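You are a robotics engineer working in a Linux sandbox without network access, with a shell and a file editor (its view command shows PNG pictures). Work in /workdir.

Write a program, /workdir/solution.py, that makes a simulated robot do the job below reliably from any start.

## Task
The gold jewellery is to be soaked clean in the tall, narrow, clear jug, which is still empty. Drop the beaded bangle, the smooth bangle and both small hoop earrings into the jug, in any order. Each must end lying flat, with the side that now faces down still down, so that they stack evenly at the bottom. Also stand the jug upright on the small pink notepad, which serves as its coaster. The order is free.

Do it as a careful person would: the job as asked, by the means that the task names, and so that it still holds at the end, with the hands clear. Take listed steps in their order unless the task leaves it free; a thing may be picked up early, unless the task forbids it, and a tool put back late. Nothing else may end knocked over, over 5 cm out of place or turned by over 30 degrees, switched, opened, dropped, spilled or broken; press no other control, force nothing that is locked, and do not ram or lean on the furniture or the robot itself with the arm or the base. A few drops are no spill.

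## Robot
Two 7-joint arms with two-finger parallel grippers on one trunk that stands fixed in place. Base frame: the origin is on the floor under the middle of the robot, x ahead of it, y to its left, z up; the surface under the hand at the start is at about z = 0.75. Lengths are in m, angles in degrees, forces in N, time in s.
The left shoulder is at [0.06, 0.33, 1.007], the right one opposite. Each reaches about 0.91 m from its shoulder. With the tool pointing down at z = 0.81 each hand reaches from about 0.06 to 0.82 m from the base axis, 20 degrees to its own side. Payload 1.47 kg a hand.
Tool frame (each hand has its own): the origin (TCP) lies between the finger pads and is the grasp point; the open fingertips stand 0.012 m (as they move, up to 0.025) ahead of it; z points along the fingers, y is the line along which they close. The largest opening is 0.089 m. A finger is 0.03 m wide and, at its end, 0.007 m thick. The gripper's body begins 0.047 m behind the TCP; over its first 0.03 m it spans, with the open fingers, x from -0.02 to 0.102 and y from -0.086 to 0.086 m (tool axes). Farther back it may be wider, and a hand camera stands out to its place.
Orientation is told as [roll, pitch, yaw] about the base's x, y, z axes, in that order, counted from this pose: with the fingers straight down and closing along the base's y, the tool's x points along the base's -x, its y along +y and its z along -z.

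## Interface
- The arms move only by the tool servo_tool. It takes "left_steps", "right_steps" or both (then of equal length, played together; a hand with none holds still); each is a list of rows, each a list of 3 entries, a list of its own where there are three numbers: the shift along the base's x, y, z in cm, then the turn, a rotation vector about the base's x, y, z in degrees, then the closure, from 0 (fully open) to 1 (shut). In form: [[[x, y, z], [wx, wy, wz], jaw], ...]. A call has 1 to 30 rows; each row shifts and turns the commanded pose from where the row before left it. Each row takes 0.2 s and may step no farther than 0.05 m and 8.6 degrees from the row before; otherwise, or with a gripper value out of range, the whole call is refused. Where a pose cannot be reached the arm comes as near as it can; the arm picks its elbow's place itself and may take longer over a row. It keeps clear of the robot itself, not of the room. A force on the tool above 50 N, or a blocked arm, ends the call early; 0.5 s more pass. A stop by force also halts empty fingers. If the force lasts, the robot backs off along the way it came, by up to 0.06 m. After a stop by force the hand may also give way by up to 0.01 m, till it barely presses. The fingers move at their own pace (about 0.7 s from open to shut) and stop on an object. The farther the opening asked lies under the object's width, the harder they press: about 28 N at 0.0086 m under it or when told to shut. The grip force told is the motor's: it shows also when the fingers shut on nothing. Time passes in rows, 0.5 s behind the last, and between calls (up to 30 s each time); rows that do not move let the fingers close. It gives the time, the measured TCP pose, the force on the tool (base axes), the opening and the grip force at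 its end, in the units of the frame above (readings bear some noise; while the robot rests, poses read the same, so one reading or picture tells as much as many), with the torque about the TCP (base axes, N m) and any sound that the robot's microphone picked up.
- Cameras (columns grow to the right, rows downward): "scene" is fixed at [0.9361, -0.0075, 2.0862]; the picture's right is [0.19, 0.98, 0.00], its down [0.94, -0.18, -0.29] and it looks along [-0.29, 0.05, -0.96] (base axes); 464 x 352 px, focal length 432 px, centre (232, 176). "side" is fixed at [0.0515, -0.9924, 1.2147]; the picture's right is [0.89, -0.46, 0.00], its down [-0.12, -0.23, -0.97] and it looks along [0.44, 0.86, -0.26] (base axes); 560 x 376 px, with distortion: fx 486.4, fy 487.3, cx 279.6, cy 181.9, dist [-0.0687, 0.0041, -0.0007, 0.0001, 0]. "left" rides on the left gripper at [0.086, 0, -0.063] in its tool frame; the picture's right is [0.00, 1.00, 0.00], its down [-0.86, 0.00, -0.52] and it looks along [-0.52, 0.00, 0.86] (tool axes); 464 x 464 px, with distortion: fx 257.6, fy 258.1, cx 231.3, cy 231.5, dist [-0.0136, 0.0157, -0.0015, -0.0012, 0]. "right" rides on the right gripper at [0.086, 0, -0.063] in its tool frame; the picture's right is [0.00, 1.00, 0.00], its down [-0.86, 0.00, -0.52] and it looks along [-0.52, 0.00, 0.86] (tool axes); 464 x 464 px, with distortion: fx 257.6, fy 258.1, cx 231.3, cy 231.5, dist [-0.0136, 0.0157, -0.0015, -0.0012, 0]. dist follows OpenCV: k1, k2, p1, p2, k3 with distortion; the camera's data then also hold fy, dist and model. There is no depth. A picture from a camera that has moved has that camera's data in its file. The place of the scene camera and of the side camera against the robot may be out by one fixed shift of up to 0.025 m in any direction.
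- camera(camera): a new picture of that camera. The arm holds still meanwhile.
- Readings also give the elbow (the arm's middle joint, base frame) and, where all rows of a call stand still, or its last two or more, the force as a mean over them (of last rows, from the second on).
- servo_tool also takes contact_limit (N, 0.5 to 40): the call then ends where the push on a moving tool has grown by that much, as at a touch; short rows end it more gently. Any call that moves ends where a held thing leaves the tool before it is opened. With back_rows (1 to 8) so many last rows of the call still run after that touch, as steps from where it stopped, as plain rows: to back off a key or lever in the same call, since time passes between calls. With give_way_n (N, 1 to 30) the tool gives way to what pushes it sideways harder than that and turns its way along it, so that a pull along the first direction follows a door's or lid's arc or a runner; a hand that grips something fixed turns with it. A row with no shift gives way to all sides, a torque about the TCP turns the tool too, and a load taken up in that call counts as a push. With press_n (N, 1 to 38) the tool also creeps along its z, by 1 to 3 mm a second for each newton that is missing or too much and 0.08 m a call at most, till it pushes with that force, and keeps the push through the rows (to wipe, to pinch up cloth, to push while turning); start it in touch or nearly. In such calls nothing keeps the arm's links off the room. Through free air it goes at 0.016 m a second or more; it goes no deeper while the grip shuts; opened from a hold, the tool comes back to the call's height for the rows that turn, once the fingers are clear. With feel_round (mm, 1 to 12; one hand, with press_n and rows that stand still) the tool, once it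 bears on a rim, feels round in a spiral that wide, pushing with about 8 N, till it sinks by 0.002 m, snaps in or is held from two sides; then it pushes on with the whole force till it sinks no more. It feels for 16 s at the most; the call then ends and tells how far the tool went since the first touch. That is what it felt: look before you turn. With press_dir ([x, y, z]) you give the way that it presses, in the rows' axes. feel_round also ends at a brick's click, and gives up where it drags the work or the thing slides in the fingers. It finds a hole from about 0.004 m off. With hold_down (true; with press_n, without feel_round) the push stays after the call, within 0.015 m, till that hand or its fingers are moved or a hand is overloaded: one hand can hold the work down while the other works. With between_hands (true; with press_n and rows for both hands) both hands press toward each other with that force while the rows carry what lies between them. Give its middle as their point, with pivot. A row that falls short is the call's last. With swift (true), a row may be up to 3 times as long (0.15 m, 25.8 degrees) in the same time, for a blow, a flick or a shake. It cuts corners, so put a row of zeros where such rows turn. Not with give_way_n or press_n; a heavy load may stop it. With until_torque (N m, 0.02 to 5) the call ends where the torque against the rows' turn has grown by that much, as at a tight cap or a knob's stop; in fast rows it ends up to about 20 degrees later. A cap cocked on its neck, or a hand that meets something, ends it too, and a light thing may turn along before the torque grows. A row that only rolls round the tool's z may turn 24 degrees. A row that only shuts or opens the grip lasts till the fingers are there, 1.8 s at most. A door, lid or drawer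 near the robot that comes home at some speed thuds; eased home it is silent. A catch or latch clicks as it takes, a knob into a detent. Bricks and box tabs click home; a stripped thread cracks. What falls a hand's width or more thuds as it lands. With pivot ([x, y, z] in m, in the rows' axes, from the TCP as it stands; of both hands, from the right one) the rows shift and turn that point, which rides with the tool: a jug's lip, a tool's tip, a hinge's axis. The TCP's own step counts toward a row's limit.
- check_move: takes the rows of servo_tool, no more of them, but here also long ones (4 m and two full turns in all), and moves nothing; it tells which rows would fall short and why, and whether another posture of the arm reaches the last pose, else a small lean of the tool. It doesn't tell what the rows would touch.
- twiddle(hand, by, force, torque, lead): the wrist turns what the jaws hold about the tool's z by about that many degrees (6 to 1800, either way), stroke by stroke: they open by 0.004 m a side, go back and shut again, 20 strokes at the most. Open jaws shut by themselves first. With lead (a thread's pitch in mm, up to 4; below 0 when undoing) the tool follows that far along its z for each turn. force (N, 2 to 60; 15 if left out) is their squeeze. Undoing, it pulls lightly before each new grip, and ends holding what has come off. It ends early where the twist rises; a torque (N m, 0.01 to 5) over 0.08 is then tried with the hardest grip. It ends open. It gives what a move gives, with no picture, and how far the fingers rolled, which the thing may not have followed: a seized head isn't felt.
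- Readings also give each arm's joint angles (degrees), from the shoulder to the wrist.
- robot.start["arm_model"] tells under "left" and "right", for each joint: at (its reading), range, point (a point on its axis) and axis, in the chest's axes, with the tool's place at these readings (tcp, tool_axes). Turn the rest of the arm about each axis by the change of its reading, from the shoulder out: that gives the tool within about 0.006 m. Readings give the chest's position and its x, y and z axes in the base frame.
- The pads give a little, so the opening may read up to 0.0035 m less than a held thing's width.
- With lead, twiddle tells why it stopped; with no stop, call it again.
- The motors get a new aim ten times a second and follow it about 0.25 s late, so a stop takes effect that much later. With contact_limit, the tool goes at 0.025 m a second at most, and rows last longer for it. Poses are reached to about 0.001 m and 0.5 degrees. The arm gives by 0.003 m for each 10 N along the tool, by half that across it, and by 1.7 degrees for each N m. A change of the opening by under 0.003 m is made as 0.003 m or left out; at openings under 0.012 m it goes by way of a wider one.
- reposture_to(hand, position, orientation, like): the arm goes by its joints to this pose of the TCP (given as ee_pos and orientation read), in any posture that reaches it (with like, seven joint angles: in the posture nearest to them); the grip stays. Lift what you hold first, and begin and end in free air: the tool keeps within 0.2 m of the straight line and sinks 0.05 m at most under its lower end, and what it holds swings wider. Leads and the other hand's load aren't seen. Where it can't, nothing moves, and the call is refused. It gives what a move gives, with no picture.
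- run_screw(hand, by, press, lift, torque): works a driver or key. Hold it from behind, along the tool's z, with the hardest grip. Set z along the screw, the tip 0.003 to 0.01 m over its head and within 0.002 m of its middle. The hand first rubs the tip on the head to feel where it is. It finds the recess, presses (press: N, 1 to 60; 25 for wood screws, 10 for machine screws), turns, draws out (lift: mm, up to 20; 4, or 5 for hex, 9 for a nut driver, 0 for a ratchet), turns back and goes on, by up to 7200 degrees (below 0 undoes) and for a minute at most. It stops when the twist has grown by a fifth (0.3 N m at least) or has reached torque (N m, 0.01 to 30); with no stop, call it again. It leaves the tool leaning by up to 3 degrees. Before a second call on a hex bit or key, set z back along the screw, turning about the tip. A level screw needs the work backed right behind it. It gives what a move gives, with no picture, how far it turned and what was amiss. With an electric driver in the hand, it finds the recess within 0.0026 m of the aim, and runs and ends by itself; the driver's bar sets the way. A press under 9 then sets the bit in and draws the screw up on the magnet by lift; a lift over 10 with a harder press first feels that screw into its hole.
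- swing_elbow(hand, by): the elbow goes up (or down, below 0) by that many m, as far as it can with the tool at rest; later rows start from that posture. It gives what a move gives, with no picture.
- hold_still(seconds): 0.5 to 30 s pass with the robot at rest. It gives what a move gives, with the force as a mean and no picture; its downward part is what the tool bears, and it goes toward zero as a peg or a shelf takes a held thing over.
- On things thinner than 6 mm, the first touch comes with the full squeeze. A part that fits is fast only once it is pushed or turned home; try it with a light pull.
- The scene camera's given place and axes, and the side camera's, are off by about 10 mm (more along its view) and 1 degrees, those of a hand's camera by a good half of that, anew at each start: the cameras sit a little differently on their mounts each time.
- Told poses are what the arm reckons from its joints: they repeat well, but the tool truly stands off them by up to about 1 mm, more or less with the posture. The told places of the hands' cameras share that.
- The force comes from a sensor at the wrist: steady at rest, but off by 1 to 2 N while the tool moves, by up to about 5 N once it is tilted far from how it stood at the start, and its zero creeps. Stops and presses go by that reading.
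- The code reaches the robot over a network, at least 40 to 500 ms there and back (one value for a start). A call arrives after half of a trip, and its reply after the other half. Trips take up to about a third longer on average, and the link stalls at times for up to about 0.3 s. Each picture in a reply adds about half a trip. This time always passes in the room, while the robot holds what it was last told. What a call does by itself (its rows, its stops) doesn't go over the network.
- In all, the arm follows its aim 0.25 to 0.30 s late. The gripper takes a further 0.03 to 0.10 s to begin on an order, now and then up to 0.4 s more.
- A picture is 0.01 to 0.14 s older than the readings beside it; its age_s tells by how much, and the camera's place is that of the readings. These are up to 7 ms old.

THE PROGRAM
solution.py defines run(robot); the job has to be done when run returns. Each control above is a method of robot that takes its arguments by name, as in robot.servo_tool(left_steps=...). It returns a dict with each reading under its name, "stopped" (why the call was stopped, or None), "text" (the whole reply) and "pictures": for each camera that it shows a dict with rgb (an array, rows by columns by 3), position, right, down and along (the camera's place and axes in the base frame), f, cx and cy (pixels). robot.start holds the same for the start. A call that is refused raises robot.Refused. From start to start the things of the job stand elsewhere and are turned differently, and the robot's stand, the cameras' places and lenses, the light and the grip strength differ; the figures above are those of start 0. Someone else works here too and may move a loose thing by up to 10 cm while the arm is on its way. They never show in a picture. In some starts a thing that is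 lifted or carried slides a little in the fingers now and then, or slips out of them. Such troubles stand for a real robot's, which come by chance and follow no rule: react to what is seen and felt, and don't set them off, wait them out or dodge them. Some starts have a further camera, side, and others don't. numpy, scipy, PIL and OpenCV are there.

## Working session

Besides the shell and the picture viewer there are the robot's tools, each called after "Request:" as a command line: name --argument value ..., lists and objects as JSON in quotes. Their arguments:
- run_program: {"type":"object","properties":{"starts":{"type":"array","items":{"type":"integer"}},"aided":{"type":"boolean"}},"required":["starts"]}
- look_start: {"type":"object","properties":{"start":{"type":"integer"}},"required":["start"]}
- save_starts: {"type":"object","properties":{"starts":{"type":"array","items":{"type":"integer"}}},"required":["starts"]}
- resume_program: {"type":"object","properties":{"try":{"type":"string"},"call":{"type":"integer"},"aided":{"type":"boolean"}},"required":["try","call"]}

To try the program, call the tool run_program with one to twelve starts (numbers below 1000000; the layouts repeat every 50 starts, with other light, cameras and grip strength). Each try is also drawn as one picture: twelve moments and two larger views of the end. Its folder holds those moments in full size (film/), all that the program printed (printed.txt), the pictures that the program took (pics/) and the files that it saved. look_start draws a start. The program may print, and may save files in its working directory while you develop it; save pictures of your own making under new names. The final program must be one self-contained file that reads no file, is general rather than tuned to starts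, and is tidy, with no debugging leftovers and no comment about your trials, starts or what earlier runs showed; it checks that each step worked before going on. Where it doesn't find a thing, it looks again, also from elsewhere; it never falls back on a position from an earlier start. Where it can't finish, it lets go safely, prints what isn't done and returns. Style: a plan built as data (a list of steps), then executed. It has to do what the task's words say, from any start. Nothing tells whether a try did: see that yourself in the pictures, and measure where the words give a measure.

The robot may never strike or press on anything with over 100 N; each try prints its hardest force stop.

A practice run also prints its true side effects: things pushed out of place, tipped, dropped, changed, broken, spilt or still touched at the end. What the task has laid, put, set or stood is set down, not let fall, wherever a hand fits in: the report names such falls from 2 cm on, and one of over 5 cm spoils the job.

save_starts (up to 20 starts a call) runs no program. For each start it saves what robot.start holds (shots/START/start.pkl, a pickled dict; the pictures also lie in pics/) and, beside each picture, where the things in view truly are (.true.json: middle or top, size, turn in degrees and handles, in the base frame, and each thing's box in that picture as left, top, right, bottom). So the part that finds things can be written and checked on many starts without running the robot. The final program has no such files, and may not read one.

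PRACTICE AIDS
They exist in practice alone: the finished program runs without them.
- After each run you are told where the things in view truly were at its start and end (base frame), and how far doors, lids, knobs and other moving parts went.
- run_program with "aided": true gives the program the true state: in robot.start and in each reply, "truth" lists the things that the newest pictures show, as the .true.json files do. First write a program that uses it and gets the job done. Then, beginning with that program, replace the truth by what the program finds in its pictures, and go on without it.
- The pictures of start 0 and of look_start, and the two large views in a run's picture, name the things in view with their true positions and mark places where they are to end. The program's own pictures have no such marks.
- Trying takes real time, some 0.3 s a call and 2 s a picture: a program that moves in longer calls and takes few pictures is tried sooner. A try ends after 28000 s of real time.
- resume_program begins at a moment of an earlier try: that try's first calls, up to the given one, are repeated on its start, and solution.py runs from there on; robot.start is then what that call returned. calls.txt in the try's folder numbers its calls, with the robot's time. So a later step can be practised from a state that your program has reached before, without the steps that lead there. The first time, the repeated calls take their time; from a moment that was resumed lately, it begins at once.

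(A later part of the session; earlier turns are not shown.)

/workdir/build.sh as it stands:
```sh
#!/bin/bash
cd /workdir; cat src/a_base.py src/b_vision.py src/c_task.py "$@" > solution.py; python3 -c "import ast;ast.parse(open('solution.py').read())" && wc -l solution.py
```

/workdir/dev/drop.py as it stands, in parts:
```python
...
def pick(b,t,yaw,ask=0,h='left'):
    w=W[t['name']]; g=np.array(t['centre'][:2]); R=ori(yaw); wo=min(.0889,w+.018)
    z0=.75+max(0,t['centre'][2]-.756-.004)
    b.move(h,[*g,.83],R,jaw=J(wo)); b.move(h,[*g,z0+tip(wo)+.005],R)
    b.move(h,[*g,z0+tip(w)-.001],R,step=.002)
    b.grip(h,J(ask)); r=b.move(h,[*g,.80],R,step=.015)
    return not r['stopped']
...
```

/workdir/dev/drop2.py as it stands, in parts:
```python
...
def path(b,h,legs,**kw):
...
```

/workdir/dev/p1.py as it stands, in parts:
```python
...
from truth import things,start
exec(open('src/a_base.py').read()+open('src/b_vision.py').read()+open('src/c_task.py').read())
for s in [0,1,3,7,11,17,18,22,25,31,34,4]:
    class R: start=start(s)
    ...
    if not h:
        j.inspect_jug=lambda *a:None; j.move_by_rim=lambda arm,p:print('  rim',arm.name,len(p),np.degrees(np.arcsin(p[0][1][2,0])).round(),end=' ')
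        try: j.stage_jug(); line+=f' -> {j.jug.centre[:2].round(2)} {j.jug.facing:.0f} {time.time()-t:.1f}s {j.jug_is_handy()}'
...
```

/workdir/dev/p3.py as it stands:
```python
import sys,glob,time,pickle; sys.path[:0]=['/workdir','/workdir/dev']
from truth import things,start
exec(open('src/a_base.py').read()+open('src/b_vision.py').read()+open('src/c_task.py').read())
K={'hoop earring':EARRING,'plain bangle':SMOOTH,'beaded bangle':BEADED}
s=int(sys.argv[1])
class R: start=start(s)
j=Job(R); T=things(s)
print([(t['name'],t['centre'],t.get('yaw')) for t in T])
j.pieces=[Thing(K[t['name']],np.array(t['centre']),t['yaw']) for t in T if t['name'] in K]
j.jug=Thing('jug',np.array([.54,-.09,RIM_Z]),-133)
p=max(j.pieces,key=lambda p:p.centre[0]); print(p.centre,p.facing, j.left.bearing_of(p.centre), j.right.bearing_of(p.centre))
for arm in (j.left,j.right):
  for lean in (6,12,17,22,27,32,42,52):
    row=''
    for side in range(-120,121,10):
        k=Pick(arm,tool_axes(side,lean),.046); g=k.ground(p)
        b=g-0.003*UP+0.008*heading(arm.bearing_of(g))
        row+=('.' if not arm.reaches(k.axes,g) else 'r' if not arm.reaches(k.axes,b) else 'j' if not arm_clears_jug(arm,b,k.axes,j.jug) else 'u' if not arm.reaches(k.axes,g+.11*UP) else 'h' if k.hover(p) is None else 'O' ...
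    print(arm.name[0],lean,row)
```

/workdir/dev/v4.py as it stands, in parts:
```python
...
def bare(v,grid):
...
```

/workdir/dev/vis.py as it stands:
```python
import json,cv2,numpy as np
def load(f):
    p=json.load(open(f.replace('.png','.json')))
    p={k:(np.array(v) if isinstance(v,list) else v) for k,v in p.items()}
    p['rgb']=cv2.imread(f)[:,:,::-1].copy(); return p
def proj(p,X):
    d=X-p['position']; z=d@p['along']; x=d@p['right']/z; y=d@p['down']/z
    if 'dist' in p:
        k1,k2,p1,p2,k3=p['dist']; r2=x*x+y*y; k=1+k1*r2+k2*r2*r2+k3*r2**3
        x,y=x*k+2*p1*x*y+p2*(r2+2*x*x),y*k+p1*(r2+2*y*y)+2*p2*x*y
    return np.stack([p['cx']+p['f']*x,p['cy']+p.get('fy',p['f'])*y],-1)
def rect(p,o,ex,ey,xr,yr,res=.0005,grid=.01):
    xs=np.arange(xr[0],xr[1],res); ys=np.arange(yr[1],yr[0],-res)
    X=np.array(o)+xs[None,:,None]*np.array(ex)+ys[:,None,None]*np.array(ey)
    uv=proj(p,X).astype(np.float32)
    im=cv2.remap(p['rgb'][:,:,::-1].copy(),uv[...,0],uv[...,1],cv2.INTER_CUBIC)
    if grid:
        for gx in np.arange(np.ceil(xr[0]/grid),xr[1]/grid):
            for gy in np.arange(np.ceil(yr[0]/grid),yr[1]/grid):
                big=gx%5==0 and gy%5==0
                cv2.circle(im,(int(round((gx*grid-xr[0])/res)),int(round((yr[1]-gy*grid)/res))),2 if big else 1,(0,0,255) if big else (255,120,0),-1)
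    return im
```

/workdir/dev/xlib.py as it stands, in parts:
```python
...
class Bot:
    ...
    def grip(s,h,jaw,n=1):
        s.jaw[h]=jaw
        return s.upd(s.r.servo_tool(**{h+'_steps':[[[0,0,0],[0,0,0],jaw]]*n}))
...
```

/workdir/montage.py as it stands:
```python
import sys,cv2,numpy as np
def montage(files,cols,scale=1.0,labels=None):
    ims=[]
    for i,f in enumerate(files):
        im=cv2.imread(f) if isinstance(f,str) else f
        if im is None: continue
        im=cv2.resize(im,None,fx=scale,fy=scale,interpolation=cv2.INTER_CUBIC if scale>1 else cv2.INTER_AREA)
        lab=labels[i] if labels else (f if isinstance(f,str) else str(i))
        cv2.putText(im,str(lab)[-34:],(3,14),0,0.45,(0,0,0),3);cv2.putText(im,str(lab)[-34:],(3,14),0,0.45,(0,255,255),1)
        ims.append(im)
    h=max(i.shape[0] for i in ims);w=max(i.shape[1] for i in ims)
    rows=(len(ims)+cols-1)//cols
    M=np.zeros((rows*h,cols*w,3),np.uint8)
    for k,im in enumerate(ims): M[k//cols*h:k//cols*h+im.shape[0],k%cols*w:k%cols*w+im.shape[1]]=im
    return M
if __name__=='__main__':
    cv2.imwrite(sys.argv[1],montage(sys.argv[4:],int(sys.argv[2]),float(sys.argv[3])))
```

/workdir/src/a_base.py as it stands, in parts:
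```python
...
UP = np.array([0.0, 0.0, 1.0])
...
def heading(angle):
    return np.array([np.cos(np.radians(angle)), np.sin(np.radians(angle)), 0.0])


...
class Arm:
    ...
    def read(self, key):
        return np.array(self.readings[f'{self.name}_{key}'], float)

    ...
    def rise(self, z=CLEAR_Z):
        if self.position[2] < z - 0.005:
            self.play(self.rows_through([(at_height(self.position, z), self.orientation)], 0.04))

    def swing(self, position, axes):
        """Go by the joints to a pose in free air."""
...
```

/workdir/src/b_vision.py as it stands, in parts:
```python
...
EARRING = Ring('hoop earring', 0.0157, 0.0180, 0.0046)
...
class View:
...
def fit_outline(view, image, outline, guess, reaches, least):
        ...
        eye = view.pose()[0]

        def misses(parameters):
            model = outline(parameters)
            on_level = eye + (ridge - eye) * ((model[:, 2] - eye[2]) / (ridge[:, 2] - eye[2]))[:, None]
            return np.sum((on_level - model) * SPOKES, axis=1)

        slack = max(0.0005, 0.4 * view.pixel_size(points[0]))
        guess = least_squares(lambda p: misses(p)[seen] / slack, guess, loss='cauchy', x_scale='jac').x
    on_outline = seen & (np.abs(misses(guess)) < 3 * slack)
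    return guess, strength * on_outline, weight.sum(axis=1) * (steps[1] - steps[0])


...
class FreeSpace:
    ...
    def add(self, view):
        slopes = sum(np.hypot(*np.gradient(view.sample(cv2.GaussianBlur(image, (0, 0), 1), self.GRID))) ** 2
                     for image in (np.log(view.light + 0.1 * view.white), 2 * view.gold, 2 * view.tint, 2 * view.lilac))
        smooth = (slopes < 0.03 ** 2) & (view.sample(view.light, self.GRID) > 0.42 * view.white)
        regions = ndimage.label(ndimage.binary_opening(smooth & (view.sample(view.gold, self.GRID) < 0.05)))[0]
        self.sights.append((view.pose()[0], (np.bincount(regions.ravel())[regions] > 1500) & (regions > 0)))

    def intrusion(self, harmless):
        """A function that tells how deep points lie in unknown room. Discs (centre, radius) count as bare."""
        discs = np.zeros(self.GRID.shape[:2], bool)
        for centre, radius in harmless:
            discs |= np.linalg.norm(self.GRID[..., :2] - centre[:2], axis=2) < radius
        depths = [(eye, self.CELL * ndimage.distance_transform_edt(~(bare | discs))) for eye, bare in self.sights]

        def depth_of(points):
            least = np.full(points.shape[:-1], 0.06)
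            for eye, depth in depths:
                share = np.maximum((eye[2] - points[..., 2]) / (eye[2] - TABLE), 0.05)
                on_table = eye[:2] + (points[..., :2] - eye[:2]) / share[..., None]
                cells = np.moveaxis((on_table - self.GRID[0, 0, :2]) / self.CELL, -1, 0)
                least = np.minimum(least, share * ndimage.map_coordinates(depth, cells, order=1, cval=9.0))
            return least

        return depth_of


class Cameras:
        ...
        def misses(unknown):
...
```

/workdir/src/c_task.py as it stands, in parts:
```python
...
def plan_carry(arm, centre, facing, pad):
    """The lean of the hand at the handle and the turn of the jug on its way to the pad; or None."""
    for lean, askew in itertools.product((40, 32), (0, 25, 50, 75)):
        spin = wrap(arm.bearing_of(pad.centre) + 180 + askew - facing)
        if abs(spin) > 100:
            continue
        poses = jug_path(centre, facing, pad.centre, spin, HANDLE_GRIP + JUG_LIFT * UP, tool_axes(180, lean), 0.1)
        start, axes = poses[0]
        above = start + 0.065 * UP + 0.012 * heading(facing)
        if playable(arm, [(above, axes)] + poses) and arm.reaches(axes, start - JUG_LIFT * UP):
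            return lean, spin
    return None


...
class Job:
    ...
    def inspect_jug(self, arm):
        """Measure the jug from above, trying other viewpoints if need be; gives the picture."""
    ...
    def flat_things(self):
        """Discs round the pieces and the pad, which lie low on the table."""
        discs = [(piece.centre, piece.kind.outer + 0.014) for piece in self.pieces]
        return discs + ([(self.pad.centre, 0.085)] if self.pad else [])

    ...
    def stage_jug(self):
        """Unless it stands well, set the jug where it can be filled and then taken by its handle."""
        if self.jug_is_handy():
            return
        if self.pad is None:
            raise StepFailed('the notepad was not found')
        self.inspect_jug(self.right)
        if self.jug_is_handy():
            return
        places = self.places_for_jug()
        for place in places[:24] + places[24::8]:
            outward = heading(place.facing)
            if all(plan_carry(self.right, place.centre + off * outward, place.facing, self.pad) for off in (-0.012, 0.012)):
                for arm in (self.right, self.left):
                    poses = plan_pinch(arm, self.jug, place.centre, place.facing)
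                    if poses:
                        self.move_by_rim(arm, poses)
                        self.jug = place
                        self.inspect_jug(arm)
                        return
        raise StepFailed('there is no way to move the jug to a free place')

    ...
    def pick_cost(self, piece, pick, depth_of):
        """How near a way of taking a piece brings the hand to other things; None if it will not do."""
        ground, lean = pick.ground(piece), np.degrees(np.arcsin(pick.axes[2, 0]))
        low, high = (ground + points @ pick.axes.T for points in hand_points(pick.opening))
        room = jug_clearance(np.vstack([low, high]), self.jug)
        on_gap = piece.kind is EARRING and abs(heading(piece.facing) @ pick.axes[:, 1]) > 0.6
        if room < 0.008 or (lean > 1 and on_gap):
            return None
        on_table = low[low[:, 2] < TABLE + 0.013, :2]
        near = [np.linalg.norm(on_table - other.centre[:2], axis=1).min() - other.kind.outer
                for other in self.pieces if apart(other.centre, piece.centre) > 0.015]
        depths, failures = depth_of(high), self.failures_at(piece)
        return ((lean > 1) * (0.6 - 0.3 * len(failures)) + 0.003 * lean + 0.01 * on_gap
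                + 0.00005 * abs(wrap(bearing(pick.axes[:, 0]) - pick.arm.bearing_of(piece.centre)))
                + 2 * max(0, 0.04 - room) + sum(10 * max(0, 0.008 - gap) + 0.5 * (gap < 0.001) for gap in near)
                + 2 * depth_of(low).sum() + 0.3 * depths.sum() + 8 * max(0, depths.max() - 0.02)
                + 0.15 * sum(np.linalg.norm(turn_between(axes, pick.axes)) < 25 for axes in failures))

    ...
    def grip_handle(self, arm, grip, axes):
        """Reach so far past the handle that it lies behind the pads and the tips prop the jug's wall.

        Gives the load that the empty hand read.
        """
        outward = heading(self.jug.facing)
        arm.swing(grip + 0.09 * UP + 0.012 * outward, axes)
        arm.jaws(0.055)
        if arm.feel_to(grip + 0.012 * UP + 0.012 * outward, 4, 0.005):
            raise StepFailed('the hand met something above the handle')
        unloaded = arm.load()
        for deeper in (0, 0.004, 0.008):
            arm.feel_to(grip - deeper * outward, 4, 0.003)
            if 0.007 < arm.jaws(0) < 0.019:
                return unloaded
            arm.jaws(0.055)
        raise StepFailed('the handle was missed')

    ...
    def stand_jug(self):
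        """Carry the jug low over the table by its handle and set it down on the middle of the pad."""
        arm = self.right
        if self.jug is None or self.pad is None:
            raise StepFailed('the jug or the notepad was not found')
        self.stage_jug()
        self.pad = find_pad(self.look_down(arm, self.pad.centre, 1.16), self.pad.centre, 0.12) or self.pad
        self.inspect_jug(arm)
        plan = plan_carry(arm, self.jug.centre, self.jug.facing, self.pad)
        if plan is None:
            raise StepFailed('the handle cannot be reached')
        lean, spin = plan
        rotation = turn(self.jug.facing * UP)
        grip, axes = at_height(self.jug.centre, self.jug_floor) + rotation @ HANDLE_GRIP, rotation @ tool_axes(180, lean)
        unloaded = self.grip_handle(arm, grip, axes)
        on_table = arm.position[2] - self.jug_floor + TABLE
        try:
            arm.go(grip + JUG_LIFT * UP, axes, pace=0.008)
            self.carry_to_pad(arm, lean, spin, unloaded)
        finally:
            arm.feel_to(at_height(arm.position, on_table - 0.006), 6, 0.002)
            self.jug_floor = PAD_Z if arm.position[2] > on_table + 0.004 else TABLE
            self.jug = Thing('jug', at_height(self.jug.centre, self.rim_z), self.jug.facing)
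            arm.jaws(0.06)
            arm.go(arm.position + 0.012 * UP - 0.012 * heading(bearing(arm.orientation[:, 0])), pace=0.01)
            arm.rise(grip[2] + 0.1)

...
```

```bash
cd /workdir && sed -i "s/t\['centre'\],t.get('yaw')/t.get('centre'),t.get('yaw')/" dev/p3.py && python3 dev/p3.py 22; python3 - <<'EOF'
import sys; sys.path[:0]=['/workdir','/workdir/dev']
from vis import *
import numpy as np,cv2
ims=[]
for f in ['160_left','163_left']:
    ims.append(cv2.imread(f'runs/036_start22/pics/{f}.png'))
ims.append(cv2.resize(cv2.imread('runs/036_start22/pics/000_scene.png'),(612,464)))
cv2.imwrite('/tmp/m.png',np.hstack(ims))
EOF
```

```text
[('beaded bangle', [0.618, 0.243, 0.755], -127.0), ('jug', None, -140.0), ('plain bangle', [0.401, 0.278, 0.753], -167.0), ('hoop earring', [0.759, 0.022, 0.752], -120.0), ('hoop earring', [0.507, 0.304, 0.752], 177.0), ('water jug', [0.587, 0.037, 0.855], -140.0), ('spiral notepad', [0.834, -0.202, 0.754], -179.0), ('trinket dish', [0.643, 0.365, 0.759], 0.0)]
[0.759 0.022 0.752] -120.0 -23.78656740353539 26.722213901750784
l 6 . ... ... ... ... ... ... ... ... 
l 12 . ... ... ... ... ... ... ... ... 
l 17 . ... ..r OOO OOO r.. ... ... ... 
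l 22 . ... .OO OOO OOO jjr ... ... ... 
l 27 . ... rOO OOO OOO jjj ... ... ... 
l 32 . ... OOO OOO OOO Ojj ... ... ... 
l 42 . ..r OOO OOO OOO Ojj r.. ... ... 
l 52 . ..r OOO OOO OOO Ojj j.. ... ... 
r 6 . ... ... ... ... ... ... ... ... 
r 12 . ... ... ... ... ... ... ... ... 
r 17 . ... ... ... ... ... ... ... ... 
r 22 . ... ... ... .rr jjj jjr ... ... 
r 27 . ... ... ... rjj jjj jjj r.. ... 
r 32 . ... ... ... jjj jjj jjj jr. ... 
r 42 . ... ... ..r jjj jjj jjj jj. ... 
r 52 . ... ... ..j jjj jjj jjj jj. ... 
```

View /tmp/m.png

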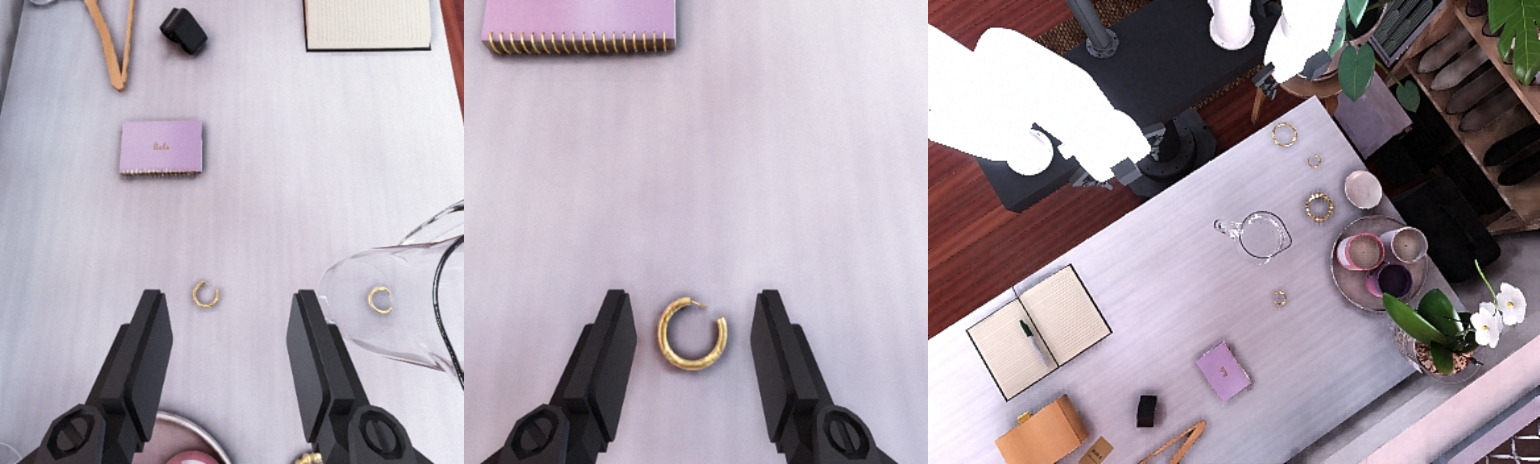

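```bash
cd /workdir && python3 - <<'EOF'
import re
p='src/b_vision.py'; s=open(p).read()
s=s.replace("""        guess = least_squares(lambda p: misses(p)[seen] / slack, guess, loss='cauchy', x_scale='jac').x
""","""        guess = least_squares(lambda p: np.r_[misses(p)[seen] / slack, (p - guess) / 100], guess, loss='cauchy', x_scale='jac').x
""")
s=s.replace('''        """A function that tells how deep points lie in unknown room. Discs (centre, radius) count as bare."""
        discs = np.zeros(self.GRID.shape[:2], bool)
        for centre, radius in harmless:
            discs |= np.linalg.norm(self.GRID[..., :2] - centre[:2], axis=2) < radius
        depths = [(eye, self.CELL * ndimage.distance_transform_edt(~(bare | discs))) for eye, bare in self.sights]
''','''        """A function that tells how deep points lie in unknown room. Discs (centre, radius) count as bare."""
        clear = self.before_table()
        for centre, radius in harmless:
            clear |= np.linalg.norm(self.GRID[..., :2] - centre[:2], axis=2) < radius
        depths = [(eye, self.CELL * ndimage.distance_transform_edt(~(bare | clear))) for eye, bare in self.sights]
''')
s=s.replace('''    def intrusion(self, harmless):''','''    def before_table(self):
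        """The cells between the robot and the table's near edge."""
        table = np.any([bare for _, bare in self.sights], axis=0).astype(np.uint8)
        cv2.fillConvexPoly(table, cv2.convexHull(cv2.findNonZero(table)), 1)
        return ndimage.binary_dilation(table.any(axis=0) & (table.cumsum(axis=0) == 0), iterations=2)

    def intrusion(self, harmless):''')
open(p,'w').write(s)
p='src/c_task.py'; s=open(p).read()
s=s.replace("""        on_gap = piece.kind is EARRING and abs(heading(piece.facing) @ pick.axes[:, 1]) > 0.6
        if room < 0.008 or (lean > 1 and on_gap):
            return None
""","""        if room < 0.008:
            return None
        on_gap = (piece.kind is EARRING) * max(0, abs(heading(piece.facing) @ pick.axes[:, 1]) - 0.6)
""")
s=s.replace("""0.003 * lean + 0.01 * on_gap
""","""0.004 * lean + (0.05 + 0.02 * lean) * on_gap
""")
s=s.replace("above = start + 0.065 * UP + 0.012 * heading(facing)","above = start + 0.08 * UP + 0.012 * heading(facing)")
s=s.replace("arm.swing(grip + 0.09 * UP + 0.012 * outward, axes)","arm.swing(grip + 0.105 * UP + 0.012 * outward, axes)")
s=s.replace("arm.rise(grip[2] + 0.1)","arm.rise(grip[2] + 0.105)")
open(p,'w').write(s)
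EOF
cat >> dev/p1.py <<'EOF'
    if s in (1,7,22,4):
        b=np.any([b for _,b in j.free.sights],axis=0); im=np.dstack([b*255,j.free.before_table()*160,b*255]).astype(np.uint8)[::-1,::-1]
        cv2.imwrite(f'/tmp/fs{s}.png',im)
EOF
time python3 dev/p1.py 2>&1 | cut -c1-220 | tail -24; python3 montage.py /tmp/m.png 4 1 /tmp/fs1.png /tmp/fs7.png /tmp/fs22.png /tmp/fs4.png
```

```text
  rim right 8 0.0 0 found True handy False [ 0.65 -0.12] 5 0.0s -> [ 0.58 -0.03] -130 0.6s True
    h[0.42 0.13] l 20/0 c0.15; h[0.51 0.31] l -30/0 c0.01; b[0.64 0.21] l -140/0 c0.13; s[0.42 0.28] l 0/0 c0.00;  1.3s
  rim right 5 0.0 1 found True handy False [0.37 0.09] -45 0.0s -> [0.5  0.03] -121 0.5s True
    h[0.4  0.22] l -50/0 c0.00; h[0.23 0.15] l -40/0 c0.39; b[0.47 0.33] l -140/0 c0.15; s[0.29 0.37] l 150/22 c0.70;  1.7s
  rim right 5 0.0 3 found True handy False [ 0.6  -0.18] -62 0.0s -> [ 0.52 -0.09] -132 0.4s True
    h[0.65 0.08] l -20/0 c0.00; h[0.64 0.28] l -90/0 c0.42; b[0.64 0.19] l -110/0 c0.01; s[0.46 0.28] l -70/0 c0.05;  1.0s
  rim right 9 0.0 7 found True handy False [ 0.26 -0.01] 80 0.0s -> [ 0.54 -0.09] -133 0.6s True
    h[0.47 0.12] l -40/0 c0.00; h[0.39 0.13] l -20/0 c0.00; b[0.43 0.23] l -10/0 c0.00; s[0.27 0.34] l 130/32 c0.73;  1.6s
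  rim right 5 0.0 11 found True handy False [ 0.61 -0.17] 177 0.0s -> [ 0.5  -0.13] -106 0.8s True
    h[ 0.39 -0.03] l 10/0 c0.45; h[0.65 0.2 ] l -110/0 c0.19; s[0.56 0.08] l -30/0 c0.00; s[0.56 0.2 ] l -20/0 c0.00;  0.9s
  rim right 3 0.0 17 found True handy False [0.44 0.08] -138 0.0s -> [ 0.52 -0.01] -125 0.4s True
    h[0.63 0.24] l -100/0 c0.18; h[0.53 0.33] l -110/0 c0.02; s[0.53 0.22] l -10/0 c0.00; b[0.62 0.32] l -150/0 c0.47;  0.9s
  rim right 3 0.0 18 found True handy False [ 0.69 -0.17] -94 0.0s -> [ 0.54 -0.07] -132 0.5s True
    h[0.57 0.15] l -20/0 c0.00; h[0.73 0.25] l 160/0 c0.56; b[0.67 0.27] l -160/0 c0.46; s[0.45 0.19] l -20/0 c0.00;  0.9s
  rim right 3 0.0 22 found True handy False [0.61 0.05] -140 0.0s -> [ 0.54 -0.09] -133 0.4s True
    h[0.76 0.02] l -70/22 c0.79; h[0.51 0.3 ] l -70/0 c0.04; b[0.62 0.24] l -120/0 c0.26; s[0.4  0.28] l -70/0 c0.33;  1.1s
  rim right 8 0.0 25 found True handy False [ 0.59 -0.05] 108 0.0s -> [ 0.6  -0.01] -129 0.4s True
    h[ 0.45 -0.01] l -160/0 c0.06; h[0.52 0.34] l 20/0 c0.17; b[0.6  0.15] l 110/0 c0.01; s[0.42 0.28] l 0/0 c0.00;  1.0s
  rim right 9 0.0 31 found True handy False [0.44 0.06] 94 0.0s -> [0.46 0.05] -116 0.4s True
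    h[0.49 0.27] l -10/0 c0.00; h[0.86 0.14] l -30/52 c1.14; b[0.59 0.3 ] l -140/0 c0.27; s[0.47 0.36] l -70/0 c0.15;  1.1s
  rim right 8 0.0 34 found True handy False [ 0.39 -0.15] -8 0.0s -> [ 0.54 -0.05] -130 0.5s True
    h[0.61 0.16] l -20/0 c0.00; h[0.37 0.38] l -120/0 c0.31; b[0.41 0.25] l -10/0 c0.00; s[0.26 0.36] l 110/42 c0.78;  1.8s
  rim right 4 15.0 4 found True handy False [0.66 0.05] -175 0.0s -> [ 0.6  -0.01] -129 0.4s True
    h[0.68 0.25] l -150/0 c0.49; h[0.37 0.23] l -10/0 c0.20; s[0.48 0.2 ] l -20/0 c0.00; b[0.6  0.22] l -120/0 c0.02;  1.1s
real	2m12.275s
user	2m11.111s
sys	0m1.670s
```

View /tmp/m.png

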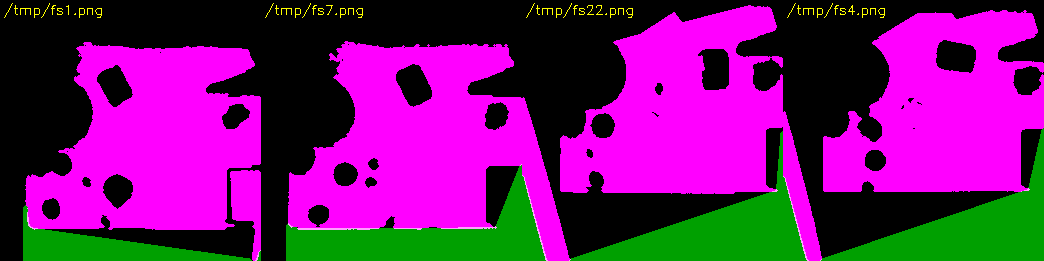

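```bash
cd /workdir && python3 - <<'EOF'
p='src/b_vision.py'; s=open(p).read()
a=s.index('    def before_table(self):'); b=s.index('    def intrusion(self, harmless):')
s=s[:a]+s[b:]
s=s.replace('''        """A function that tells how deep points lie in unknown room. Discs (centre, radius) count as bare."""
        clear = self.before_table()
''','''        """A function that tells how deep points lie in unknown room.

        Discs (centre, radius) and the strip between the robot and the table count as bare.
        """
        table = np.any([bare for _, bare in self.sights], axis=0)
        clear = np.zeros_like(table)
        clear[:int(np.median(table.argmax(axis=0)[table.any(axis=0)])) + 2] = True
''')
open(p,'w').write(s)
s=open('dev/p1.py').read(); s=s[:s.index('    if s in (1,7,22,4)')]; s=s.replace("for s in [0,1,3,7,11,17,18,22,25,31,34,4]:","for s in map(int,sys.argv[1:]):"); open('dev/p1.py','w').write(s)
EOF
python3 dev/p1.py 1 7 34 11 22 | cut -c1-200; ./build.sh dev/trace.py
```

```text
  rim right 5 0.0 1 found True handy False [0.37 0.09] -45 0.0s -> [0.5  0.03] -121 1.0s True
    h[0.4  0.22] l -50/0 c0.00; h[0.23 0.15] l -50/0 c0.38; b[0.47 0.33] l -140/0 c0.15; s[0.29 0.37] l 120/22 c0.69;  3.3s
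  rim right 9 0.0 7 found True handy False [ 0.26 -0.01] 80 0.0s -> [ 0.54 -0.09] -133 1.0s True
    h[0.47 0.12] l -40/0 c0.00; h[0.39 0.13] l -20/0 c0.00; b[0.43 0.23] l -10/0 c0.00; s[0.27 0.34] l 100/32 c0.73;  1.9s
  rim right 8 0.0 34 found True handy False [ 0.39 -0.15] -8 0.0s -> [ 0.54 -0.05] -130 0.9s True
    h[0.61 0.16] l -20/0 c0.00; h[0.37 0.38] l -140/0 c0.18; b[0.41 0.25] l -10/0 c0.00; s[0.26 0.36] l 110/42 c0.77;  2.8s
  rim right 5 0.0 11 found True handy False [ 0.61 -0.17] 177 0.0s -> [ 0.5  -0.13] -106 1.6s True
    h[ 0.39 -0.03] l 10/0 c0.45; h[0.65 0.2 ] l -110/0 c0.19; s[0.56 0.08] l -30/0 c0.00; s[0.56 0.2 ] l -20/0 c0.00;  1.8s
  rim right 3 0.0 22 found True handy False [0.61 0.05] -140 0.0s -> [ 0.54 -0.09] -133 0.6s True
    h[0.76 0.02] l -70/22 c0.79; h[0.51 0.3 ] l -70/0 c0.04; b[0.62 0.24] l -120/0 c0.26; s[0.4  0.28] l -60/0 c0.04;  1.1s
1398 solution.py
```

```bash
cd /workdir && cp dev/p1.py /tmp/p1b.py && cat >> /tmp/p1b.py <<'EOF'
    D=j.free.intrusion(j.flat_things()+[(j.jug.centre,.075)])
    ims=[np.clip(D(j.free.GRID+z*UP)/.03*255,0,255).astype(np.uint8) for z in (0,.07,.15)]
    im=cv2.cvtColor(np.hstack([i[::-1,::-1] for i in ims]),8)
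    for p in j.pieces:
        c=(p.centre-j.free.GRID[0,0])[:2]/.004
        for k in range(3): cv2.circle(im,(int(260-c[1])+261*k,int(260-c[0])),int(p.kind.outer/.004),(0,0,255),1)
    cv2.imwrite(f'/tmp/fs{s}.png',im)
EOF
python3 /tmp/p1b.py 11 1 34 0| cut -c1-200;  python3 montage.py /tmp/m.png 2 1 /tmp/fs11.png /tmp/fs1.png /tmp/fs34.png /tmp/fs0.png
```

```text
  rim right 5 0.0 11 found True handy False [ 0.61 -0.17] 177 0.0s -> [ 0.5  -0.13] -106 1.7s True
    h[ 0.39 -0.03] l 10/0 c0.45; h[0.65 0.2 ] l -110/0 c0.19; s[0.56 0.08] l -30/0 c0.00; s[0.56 0.2 ] l -20/0 c0.00;  1.9s
  rim right 5 0.0 1 found True handy False [0.37 0.09] -45 0.0s -> [0.5  0.03] -121 1.0s True
    h[0.4  0.22] l -50/0 c0.00; h[0.23 0.15] l -50/0 c0.38; b[0.47 0.33] l -140/0 c0.15; s[0.29 0.37] l 120/22 c0.69;  3.4s
  rim right 8 0.0 34 found True handy False [ 0.39 -0.15] -8 0.0s -> [ 0.54 -0.05] -130 0.8s True
    h[0.61 0.16] l -20/0 c0.00; h[0.37 0.38] l -140/0 c0.18; b[0.41 0.25] l -10/0 c0.00; s[0.26 0.36] l 110/42 c0.77;  2.0s
left (0.52, 0.04, 1.4) [ 39.  -8.  -0.  81. -12.  78.  24.]
left (0.5, 0.02, 1.2) [ 22.   7.   0.  84.  12.  87. -83.]
left (0.52, 0.3, 1.2) [ 19.  -2.  -0.  94. -12.  89.  99.]
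left (0.23, 0.06, 1.3) [  35.  -14.    2.   89.   11.  112. -119.]
right (0.66, -0.1, 1.3) [ 24.   2.   0.  91. -10.  54.  18.]
left (0.62, 0.08, 1.2) [ 25.  -5.   0. 119. -16.  25.  23.]
right (0.42, -0.22, 1.32) [ 42.  -8.   0.  85. -25. 111. 104.]
right (0.7, -0.25, 1.25) [ 12.   2.   0.  98. -17.  48.  29.]
  rim right 8 0.0 0 found True handy False [ 0.65 -0.12] 5 0.0s -> [ 0.58 -0.03] -130 1.3s True
    h[0.42 0.13] l 20/0 c0.00; h[0.51 0.31] l -30/0 c0.01; b[0.64 0.21] l -140/0 c0.13; s[0.42 0.28] l -10/0 c0.00;  1.9s
```

View /tmp/m.png

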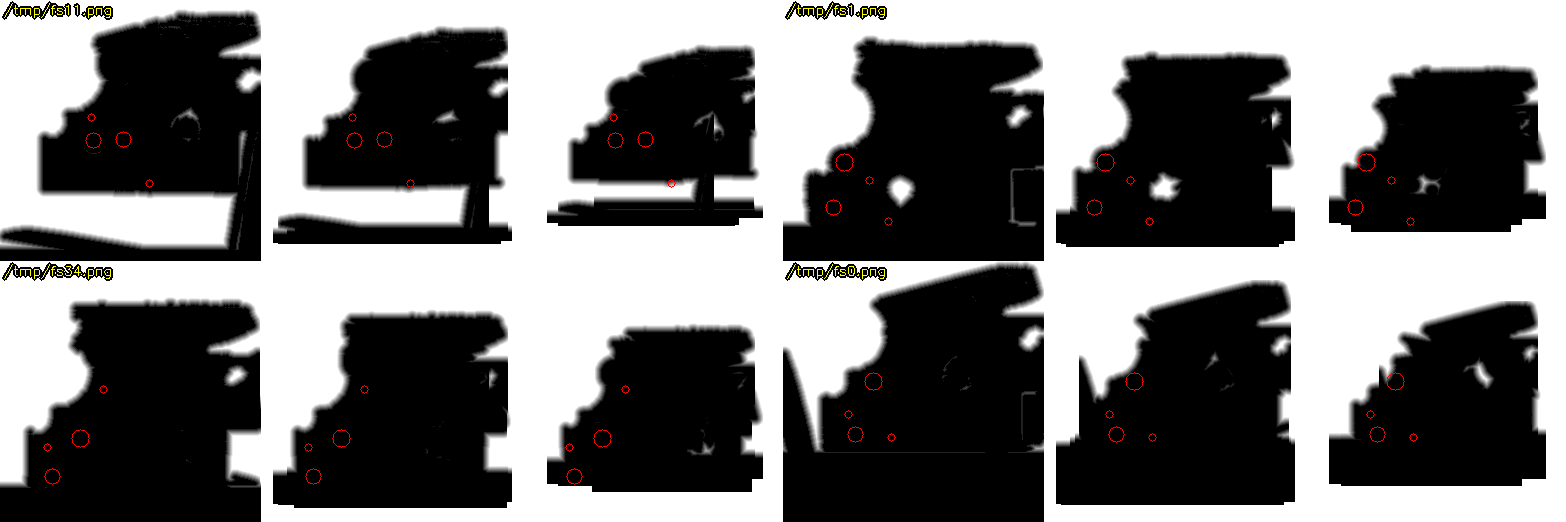

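```bash
cd /workdir && python3 - <<'EOF'
p='src/b_vision.py'; s=open(p).read()
s=s.replace('''        table = np.any([bare for _, bare in self.sights], axis=0)
        clear = np.zeros_like(table)
        clear[:int(np.median(table.argmax(axis=0)[table.any(axis=0)])) + 2] = True
''','''        breadths = np.any([bare for _, bare in self.sights], axis=0).sum(axis=1)
        near_edge = np.flatnonzero(breadths[:breadths.argmax()] < 0.4 * breadths.max()).max(initial=0)
        clear = np.zeros(self.GRID.shape[:2], bool)
        clear[:near_edge + 3] = True
''')
s=s.replace("order=1, cval=9.0)","order=1, mode='nearest')")
open(p,'w').write(s)
p='src/c_task.py'; s=open(p).read()
s=s.replace("""                        self.jug = place
                        self.inspect_jug(arm)
""","""                        self.jug = place
                        self.free.add(self.inspect_jug(arm))
""")
open(p,'w').write(s)
s=open('dev/p1.py').read().replace("j.inspect_jug=lambda *a:None;","j.inspect_jug=lambda *a:None; j.free.add=lambda v:None;"); open('dev/p1.py','w').write(s)
s=open('dev/p2.py').read().replace("j.inspect_jug=lambda *a:None;","j.inspect_jug=lambda *a:None; j.free.add=lambda v:None;"); open('dev/p2.py','w').write(s)
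EOF
python3 dev/p1.py 1 7 34 11 22 31 | cut -c1-200; ./build.sh dev/trace.py
```

```text
  rim right 5 0.0 1 found True handy False [0.37 0.09] -45 0.0s -> [0.5  0.03] -121 0.5s True
    h[0.4  0.22] l -50/0 c0.00; h[0.23 0.15] l -70/0 c0.00; b[0.47 0.33] l -140/0 c0.15; s[0.29 0.37] l -80/12 c0.65;  2.0s
  rim right 9 0.0 7 found True handy False [ 0.26 -0.01] 80 0.0s -> [ 0.54 -0.09] -133 0.9s True
    h[0.47 0.12] l -40/0 c0.00; h[0.39 0.13] l -20/0 c0.00; b[0.43 0.23] l -10/0 c0.00; s[0.27 0.34] l 130/12 c0.65;  2.6s
  rim right 8 0.0 34 found True handy False [ 0.39 -0.15] -8 0.0s -> [ 0.54 -0.05] -130 0.5s True
    h[0.61 0.16] l -20/0 c0.00; h[0.37 0.38] l -110/0 c0.07; b[0.41 0.25] l -10/0 c0.00; s[0.26 0.36] l -130/12 c0.65;  2.0s
  rim right 5 0.0 11 found True handy False [ 0.61 -0.17] 177 0.0s -> [ 0.5  -0.13] -106 1.0s True
    h[ 0.39 -0.03] l 160/0 c0.04; h[0.65 0.2 ] l -110/0 c0.19; s[0.56 0.08] l -30/0 c0.00; s[0.56 0.2 ] l -20/0 c0.00;  1.0s
  rim right 3 0.0 22 found True handy False [0.61 0.05] -140 0.0s -> [ 0.54 -0.09] -133 0.6s True
    h[0.76 0.02] l -70/22 c0.79; h[0.51 0.3 ] l -70/0 c0.03; b[0.62 0.24] l -120/0 c0.06; s[0.4  0.28] l -60/0 c0.04;  1.5s
  rim right 9 0.0 31 found True handy False [0.44 0.06] 94 0.0s -> [0.46 0.05] -116 0.4s True
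    h[0.49 0.27] l -10/0 c0.00; h[0.86 0.14] l -30/52 c1.14; b[0.59 0.3 ] l -140/0 c0.27; s[0.47 0.36] l -100/0 c0.02;  1.0s
1399 solution.py
```

Request:
run_program --starts '[22,31,7,18]' --aided true

```text
start 22: the program ran to its end; ended at 410 s after 229 calls; force stops 0; side effects: none; picture: runs/037_start22/film.png
truly, at the start (base frame, m): beaded bangle middle [0.618, 0.243, 0.755], turned -127.0 degrees; jug top [0.605, 0.052, 0.758], turned -140.0 degrees; plain bangle middle [0.401, 0.278, 0.753], turned -167.0 degrees; hoop earring middle [0.759, 0.022, 0.752], turned -120.0 degrees; hoop earring middle [0.507, 0.304, 0.752], turned 177.0 degrees; water jug middle [0.587, 0.037, 0.855], turned -140.0 degrees; spiral notepad middle [0.834, -0.202, 0.754], turned -179.0 degrees; trinket dish middle [0.643, 0.365, 0.759], turned 0.0 degrees
truly, at the end (base frame, m): beaded bangle middle [0.85, -0.198, 0.783], turned -142.0 degrees; jug top [0.836, -0.203, 0.767], turned -146.0 degrees; plain bangle middle [0.852, -0.193, 0.774], turned -177.0 degrees; hoop earring middle [0.832, -0.211, 0.769], turned -134.0 degrees; hoop earring middle [0.862, -0.18, 0.769], turned 52.0 degrees; water jug middle [0.816, -0.216, 0.864], turned -146.0 degrees; spiral notepad middle [0.834, -0.202, 0.754], turned -179.0 degrees; notebook cover middle [0.49, -0.473, 0.757], turned to 0.0 degrees (shut 178.0, open 0.0); ribbon marker middle [0.355, -0.546, 0.733]; green pen middle [0.513, -0.564, 0.763], turned -1.0 degrees; open notebook middle [0.49, -0.625, 0.755], turned 0.0 degrees
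truly, parts that move: notebook cover turns from 178 (shut) to 0 (open) degrees: 0 at the start, 0 to 0 on the way, 0 at the end; jewellery box lid turns from 0 (shut) to 105 (open) degrees: -0 at the start, -0 to -0 on the way, -0 at the end
321.0 stand the jug on the notepad: the jug slipped in the fingers
409.8 Done.
['stands True t 405.5 floor 0.759 jug-pad 2,-1 tilt 0 h(-4,-8,11)t0 h(26,23,11)t0 p(16,10,16)t0 b(14,5,25)t2']

start 31: the program ran to its end; ended at 415 s after 239 calls; force stops 0; side effects: none; picture: runs/037_start31/film.png
truly, at the start (base frame, m): beaded bangle middle [0.594, 0.303, 0.755], turned -158.0 degrees; plain bangle middle [0.471, 0.366, 0.753], turned -37.0 degrees; hoop earring middle [0.858, 0.138, 0.752], turned 122.0 degrees; hoop earring middle [0.493, 0.271, 0.752], turned 153.0 degrees; water jug middle [0.437, 0.086, 0.855], turned 95.0 degrees; spiral notepad middle [0.625, -0.054, 0.754], turned -138.0 degrees; trinket dish middle [0.643, 0.415, 0.759], turned 0.0 degrees
truly, at the end (base frame, m): beaded bangle middle [0.614, -0.064, 0.781], turned -169.0 degrees; jug top [0.626, -0.055, 0.767], turned -129.0 degrees; plain bangle middle [0.626, -0.058, 0.774], turned -60.0 degrees; hoop earring middle [0.612, -0.023, 0.769], turned 119.0 degrees; hoop earring middle [0.636, -0.076, 0.769], turned -89.0 degrees; water jug middle [0.611, -0.073, 0.864], turned -129.0 degrees; spiral notepad middle [0.625, -0.054, 0.754], turned -138.0 degrees; ribbon marker middle [0.355, -0.496, 0.733]; green pen middle [0.513, -0.514, 0.763], turned -1.0 degrees; notebook cover middle [0.49, -0.423, 0.757], turned to 0.0 degrees (shut 178.0, open 0.0); open notebook middle [0.49, -0.575, 0.755], turned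 0.0 degrees
truly, parts that move: notebook cover turns from 178 (shut) to 0 (open) degrees: 0 at the start, 0 to 0 on the way, 0 at the end
101.8 drop the first hoop earring into the jug: the hoop earring slipped
194.1 drop the second hoop earring into the jug: the left arm fell short: stopped in row 1 (left hand): the held thing left the tool; the commanded pose is now the measured one
414.5 Done.
['stands True t 409.5 floor 0.759 jug-pad 1,-0 tilt 0 h(-14,31,11)t0 h(10,-22,11)t0 p(-0,-4,16)t0 b(-12,-10,23)t16']

start 7: the program ran to its end; ended at 391 s after 226 calls; force stops 0; side effects: none; picture: runs/037_start7/film.png
truly, at the start (base frame, m): beaded bangle middle [0.425, 0.234, 0.755], turned -132.0 degrees; jug top [0.262, -0.006, 0.758], turned 80.0 degrees; plain bangle middle [0.266, 0.338, 0.753], turned 27.0 degrees; hoop earring middle [0.466, 0.121, 0.752], turned -74.0 degrees; hoop earring middle [0.393, 0.133, 0.752], turned -167.0 degrees; water jug middle [0.266, 0.018, 0.855], turned 80.0 degrees; spiral notepad middle [0.78, -0.041, 0.754], turned -154.0 degrees; trinket dish middle [0.493, 0.415, 0.759], turned 0.0 degrees; scented candle middle [0.618, 0.297, 0.806], turned -40.0 degrees; scented candle middle [0.662, 0.392, 0.806], turned 0.0 degrees; round tray middle [0.675, 0.338, 0.757], turned 0.0 degrees; scented candle middle [0.715, 0.318, 0.8], turned -75.0 degrees; orchid vase middle [0.797, 0.298, 0.997], turned 0.0 degrees
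truly, at the end (base frame, m): beaded bangle middle [0.79, -0.04, 0.783], turned -125.0 degrees; jug top [0.785, -0.041, 0.767], turned -135.0 degrees; plain bangle middle [0.789, -0.04, 0.774], turned 76.0 degrees; hoop earring middle [0.795, -0.068, 0.769], turned -79.0 degrees; hoop earring middle [0.778, -0.012, 0.769], turned 123.0 degrees; water jug middle [0.768, -0.058, 0.864], turned -135.0 degrees; spiral notepad middle [0.78, -0.041, 0.754], turned -154.0 degrees; green pen middle [0.363, -0.514, 0.763], turned -1.0 degrees; notebook cover middle [0.34, -0.423, 0.757], turned to 0.0 degrees (shut 178.0, open 0.0); open notebook middle [0.34, -0.575, 0.755], turned 0.0 degrees; jewellery box lid middle [0.569, -0.6, 0.804], turned to -0.0 degrees (shut 0.0, open 105.0); ribbon marker middle [0.205, -0.496, 0.733]
truly, parts that move: notebook cover turns from 178 (shut) to 0 (open) degrees: 0 at the start, 0 to 0 on the way, 0 at the end; jewellery box lid turns from 0 (shut) to 105 (open) degrees: -0 at the start, -0 to -0 on the way, -0 at the end
55.8 bring the jug within reach: the jug did not come up
222.5 drop the smooth bangle into the jug: the fingers missed the smooth bangle
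391.2 Done.
['stands True t 387.3 floor 0.759 jug-pad 5,-0 tilt 0 h(10,-27,11)t0 h(-7,29,11)t0 p(4,1,16)t0 b(5,1,25)t0']

start 18: the program ran to its end; ended at 532 s after 220 calls; force stops 0; side effects: none; picture: runs/037_start18/film.png
truly, at the start (base frame, m): beaded bangle middle [0.672, 0.275, 0.755], turned 0.0 degrees; jug top [0.696, -0.168, 0.758], turned -93.0 degrees; plain bangle middle [0.453, 0.191, 0.753], turned -128.0 degrees; hoop earring middle [0.727, 0.25, 0.752], turned 0.0 degrees; hoop earring middle [0.572, 0.154, 0.752], turned 158.0 degrees; water jug middle [0.695, -0.192, 0.855], turned -93.0 degrees; spiral notepad middle [0.839, -0.008, 0.754], turned -166.0 degrees; trinket dish middle [0.693, 0.365, 0.759], turned 0.0 degrees; scented candle middle [0.818, 0.247, 0.806], turned -40.0 degrees; scented candle middle [0.862, 0.342, 0.806], turned 0.0 degrees
truly, at the end (base frame, m): beaded bangle middle [0.672, 0.275, 0.755], turned 0.0 degrees; jug top [0.532, -0.059, 0.758], turned -131.0 degrees; plain bangle middle [0.535, -0.059, 0.761], turned -128.0 degrees; hoop earring middle [0.727, 0.25, 0.752], turned 0.0 degrees; hoop earring middle [0.572, 0.154, 0.752], turned 158.0 degrees; water jug middle [0.517, -0.078, 0.855], turned -131.0 degrees; spiral notepad middle [0.839, -0.008, 0.754], turned -166.0 degrees; ribbon marker middle [0.405, -0.546, 0.733]; notebook cover middle [0.54, -0.473, 0.757], turned to 0.0 degrees (shut 178.0, open 0.0); green pen middle [0.563, -0.564, 0.763], turned -1.0 degrees
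truly, parts that move: notebook cover turns from 178 (shut) to 0 (open) degrees: 0 at the start, 0 to 0 on the way, 0 at the end
67.0 drop the first hoop earring into the jug: the jug has moved
100.7 drop the first hoop earring into the jug: the jug has moved
134.0 drop the first hoop earring into the jug: the jug has moved
170.0 drop the first hoop earring into the jug: the jug has moved
209.9 drop the first hoop earring into the jug: the jug has moved
225.6 drop the second hoop earring into the jug: the jug has moved
265.4 drop the second hoop earring into the jug: the jug has moved
307.1 drop the second hoop earring into the jug: the jug has moved
353.0 drop the second hoop earring into the jug: the jug has moved
401.2 drop the second hoop earring into the jug: the jug has moved
491.8 drop the beaded bangle into the jug: the hand met something above the beaded bangle
532.4 CAP
[]
```

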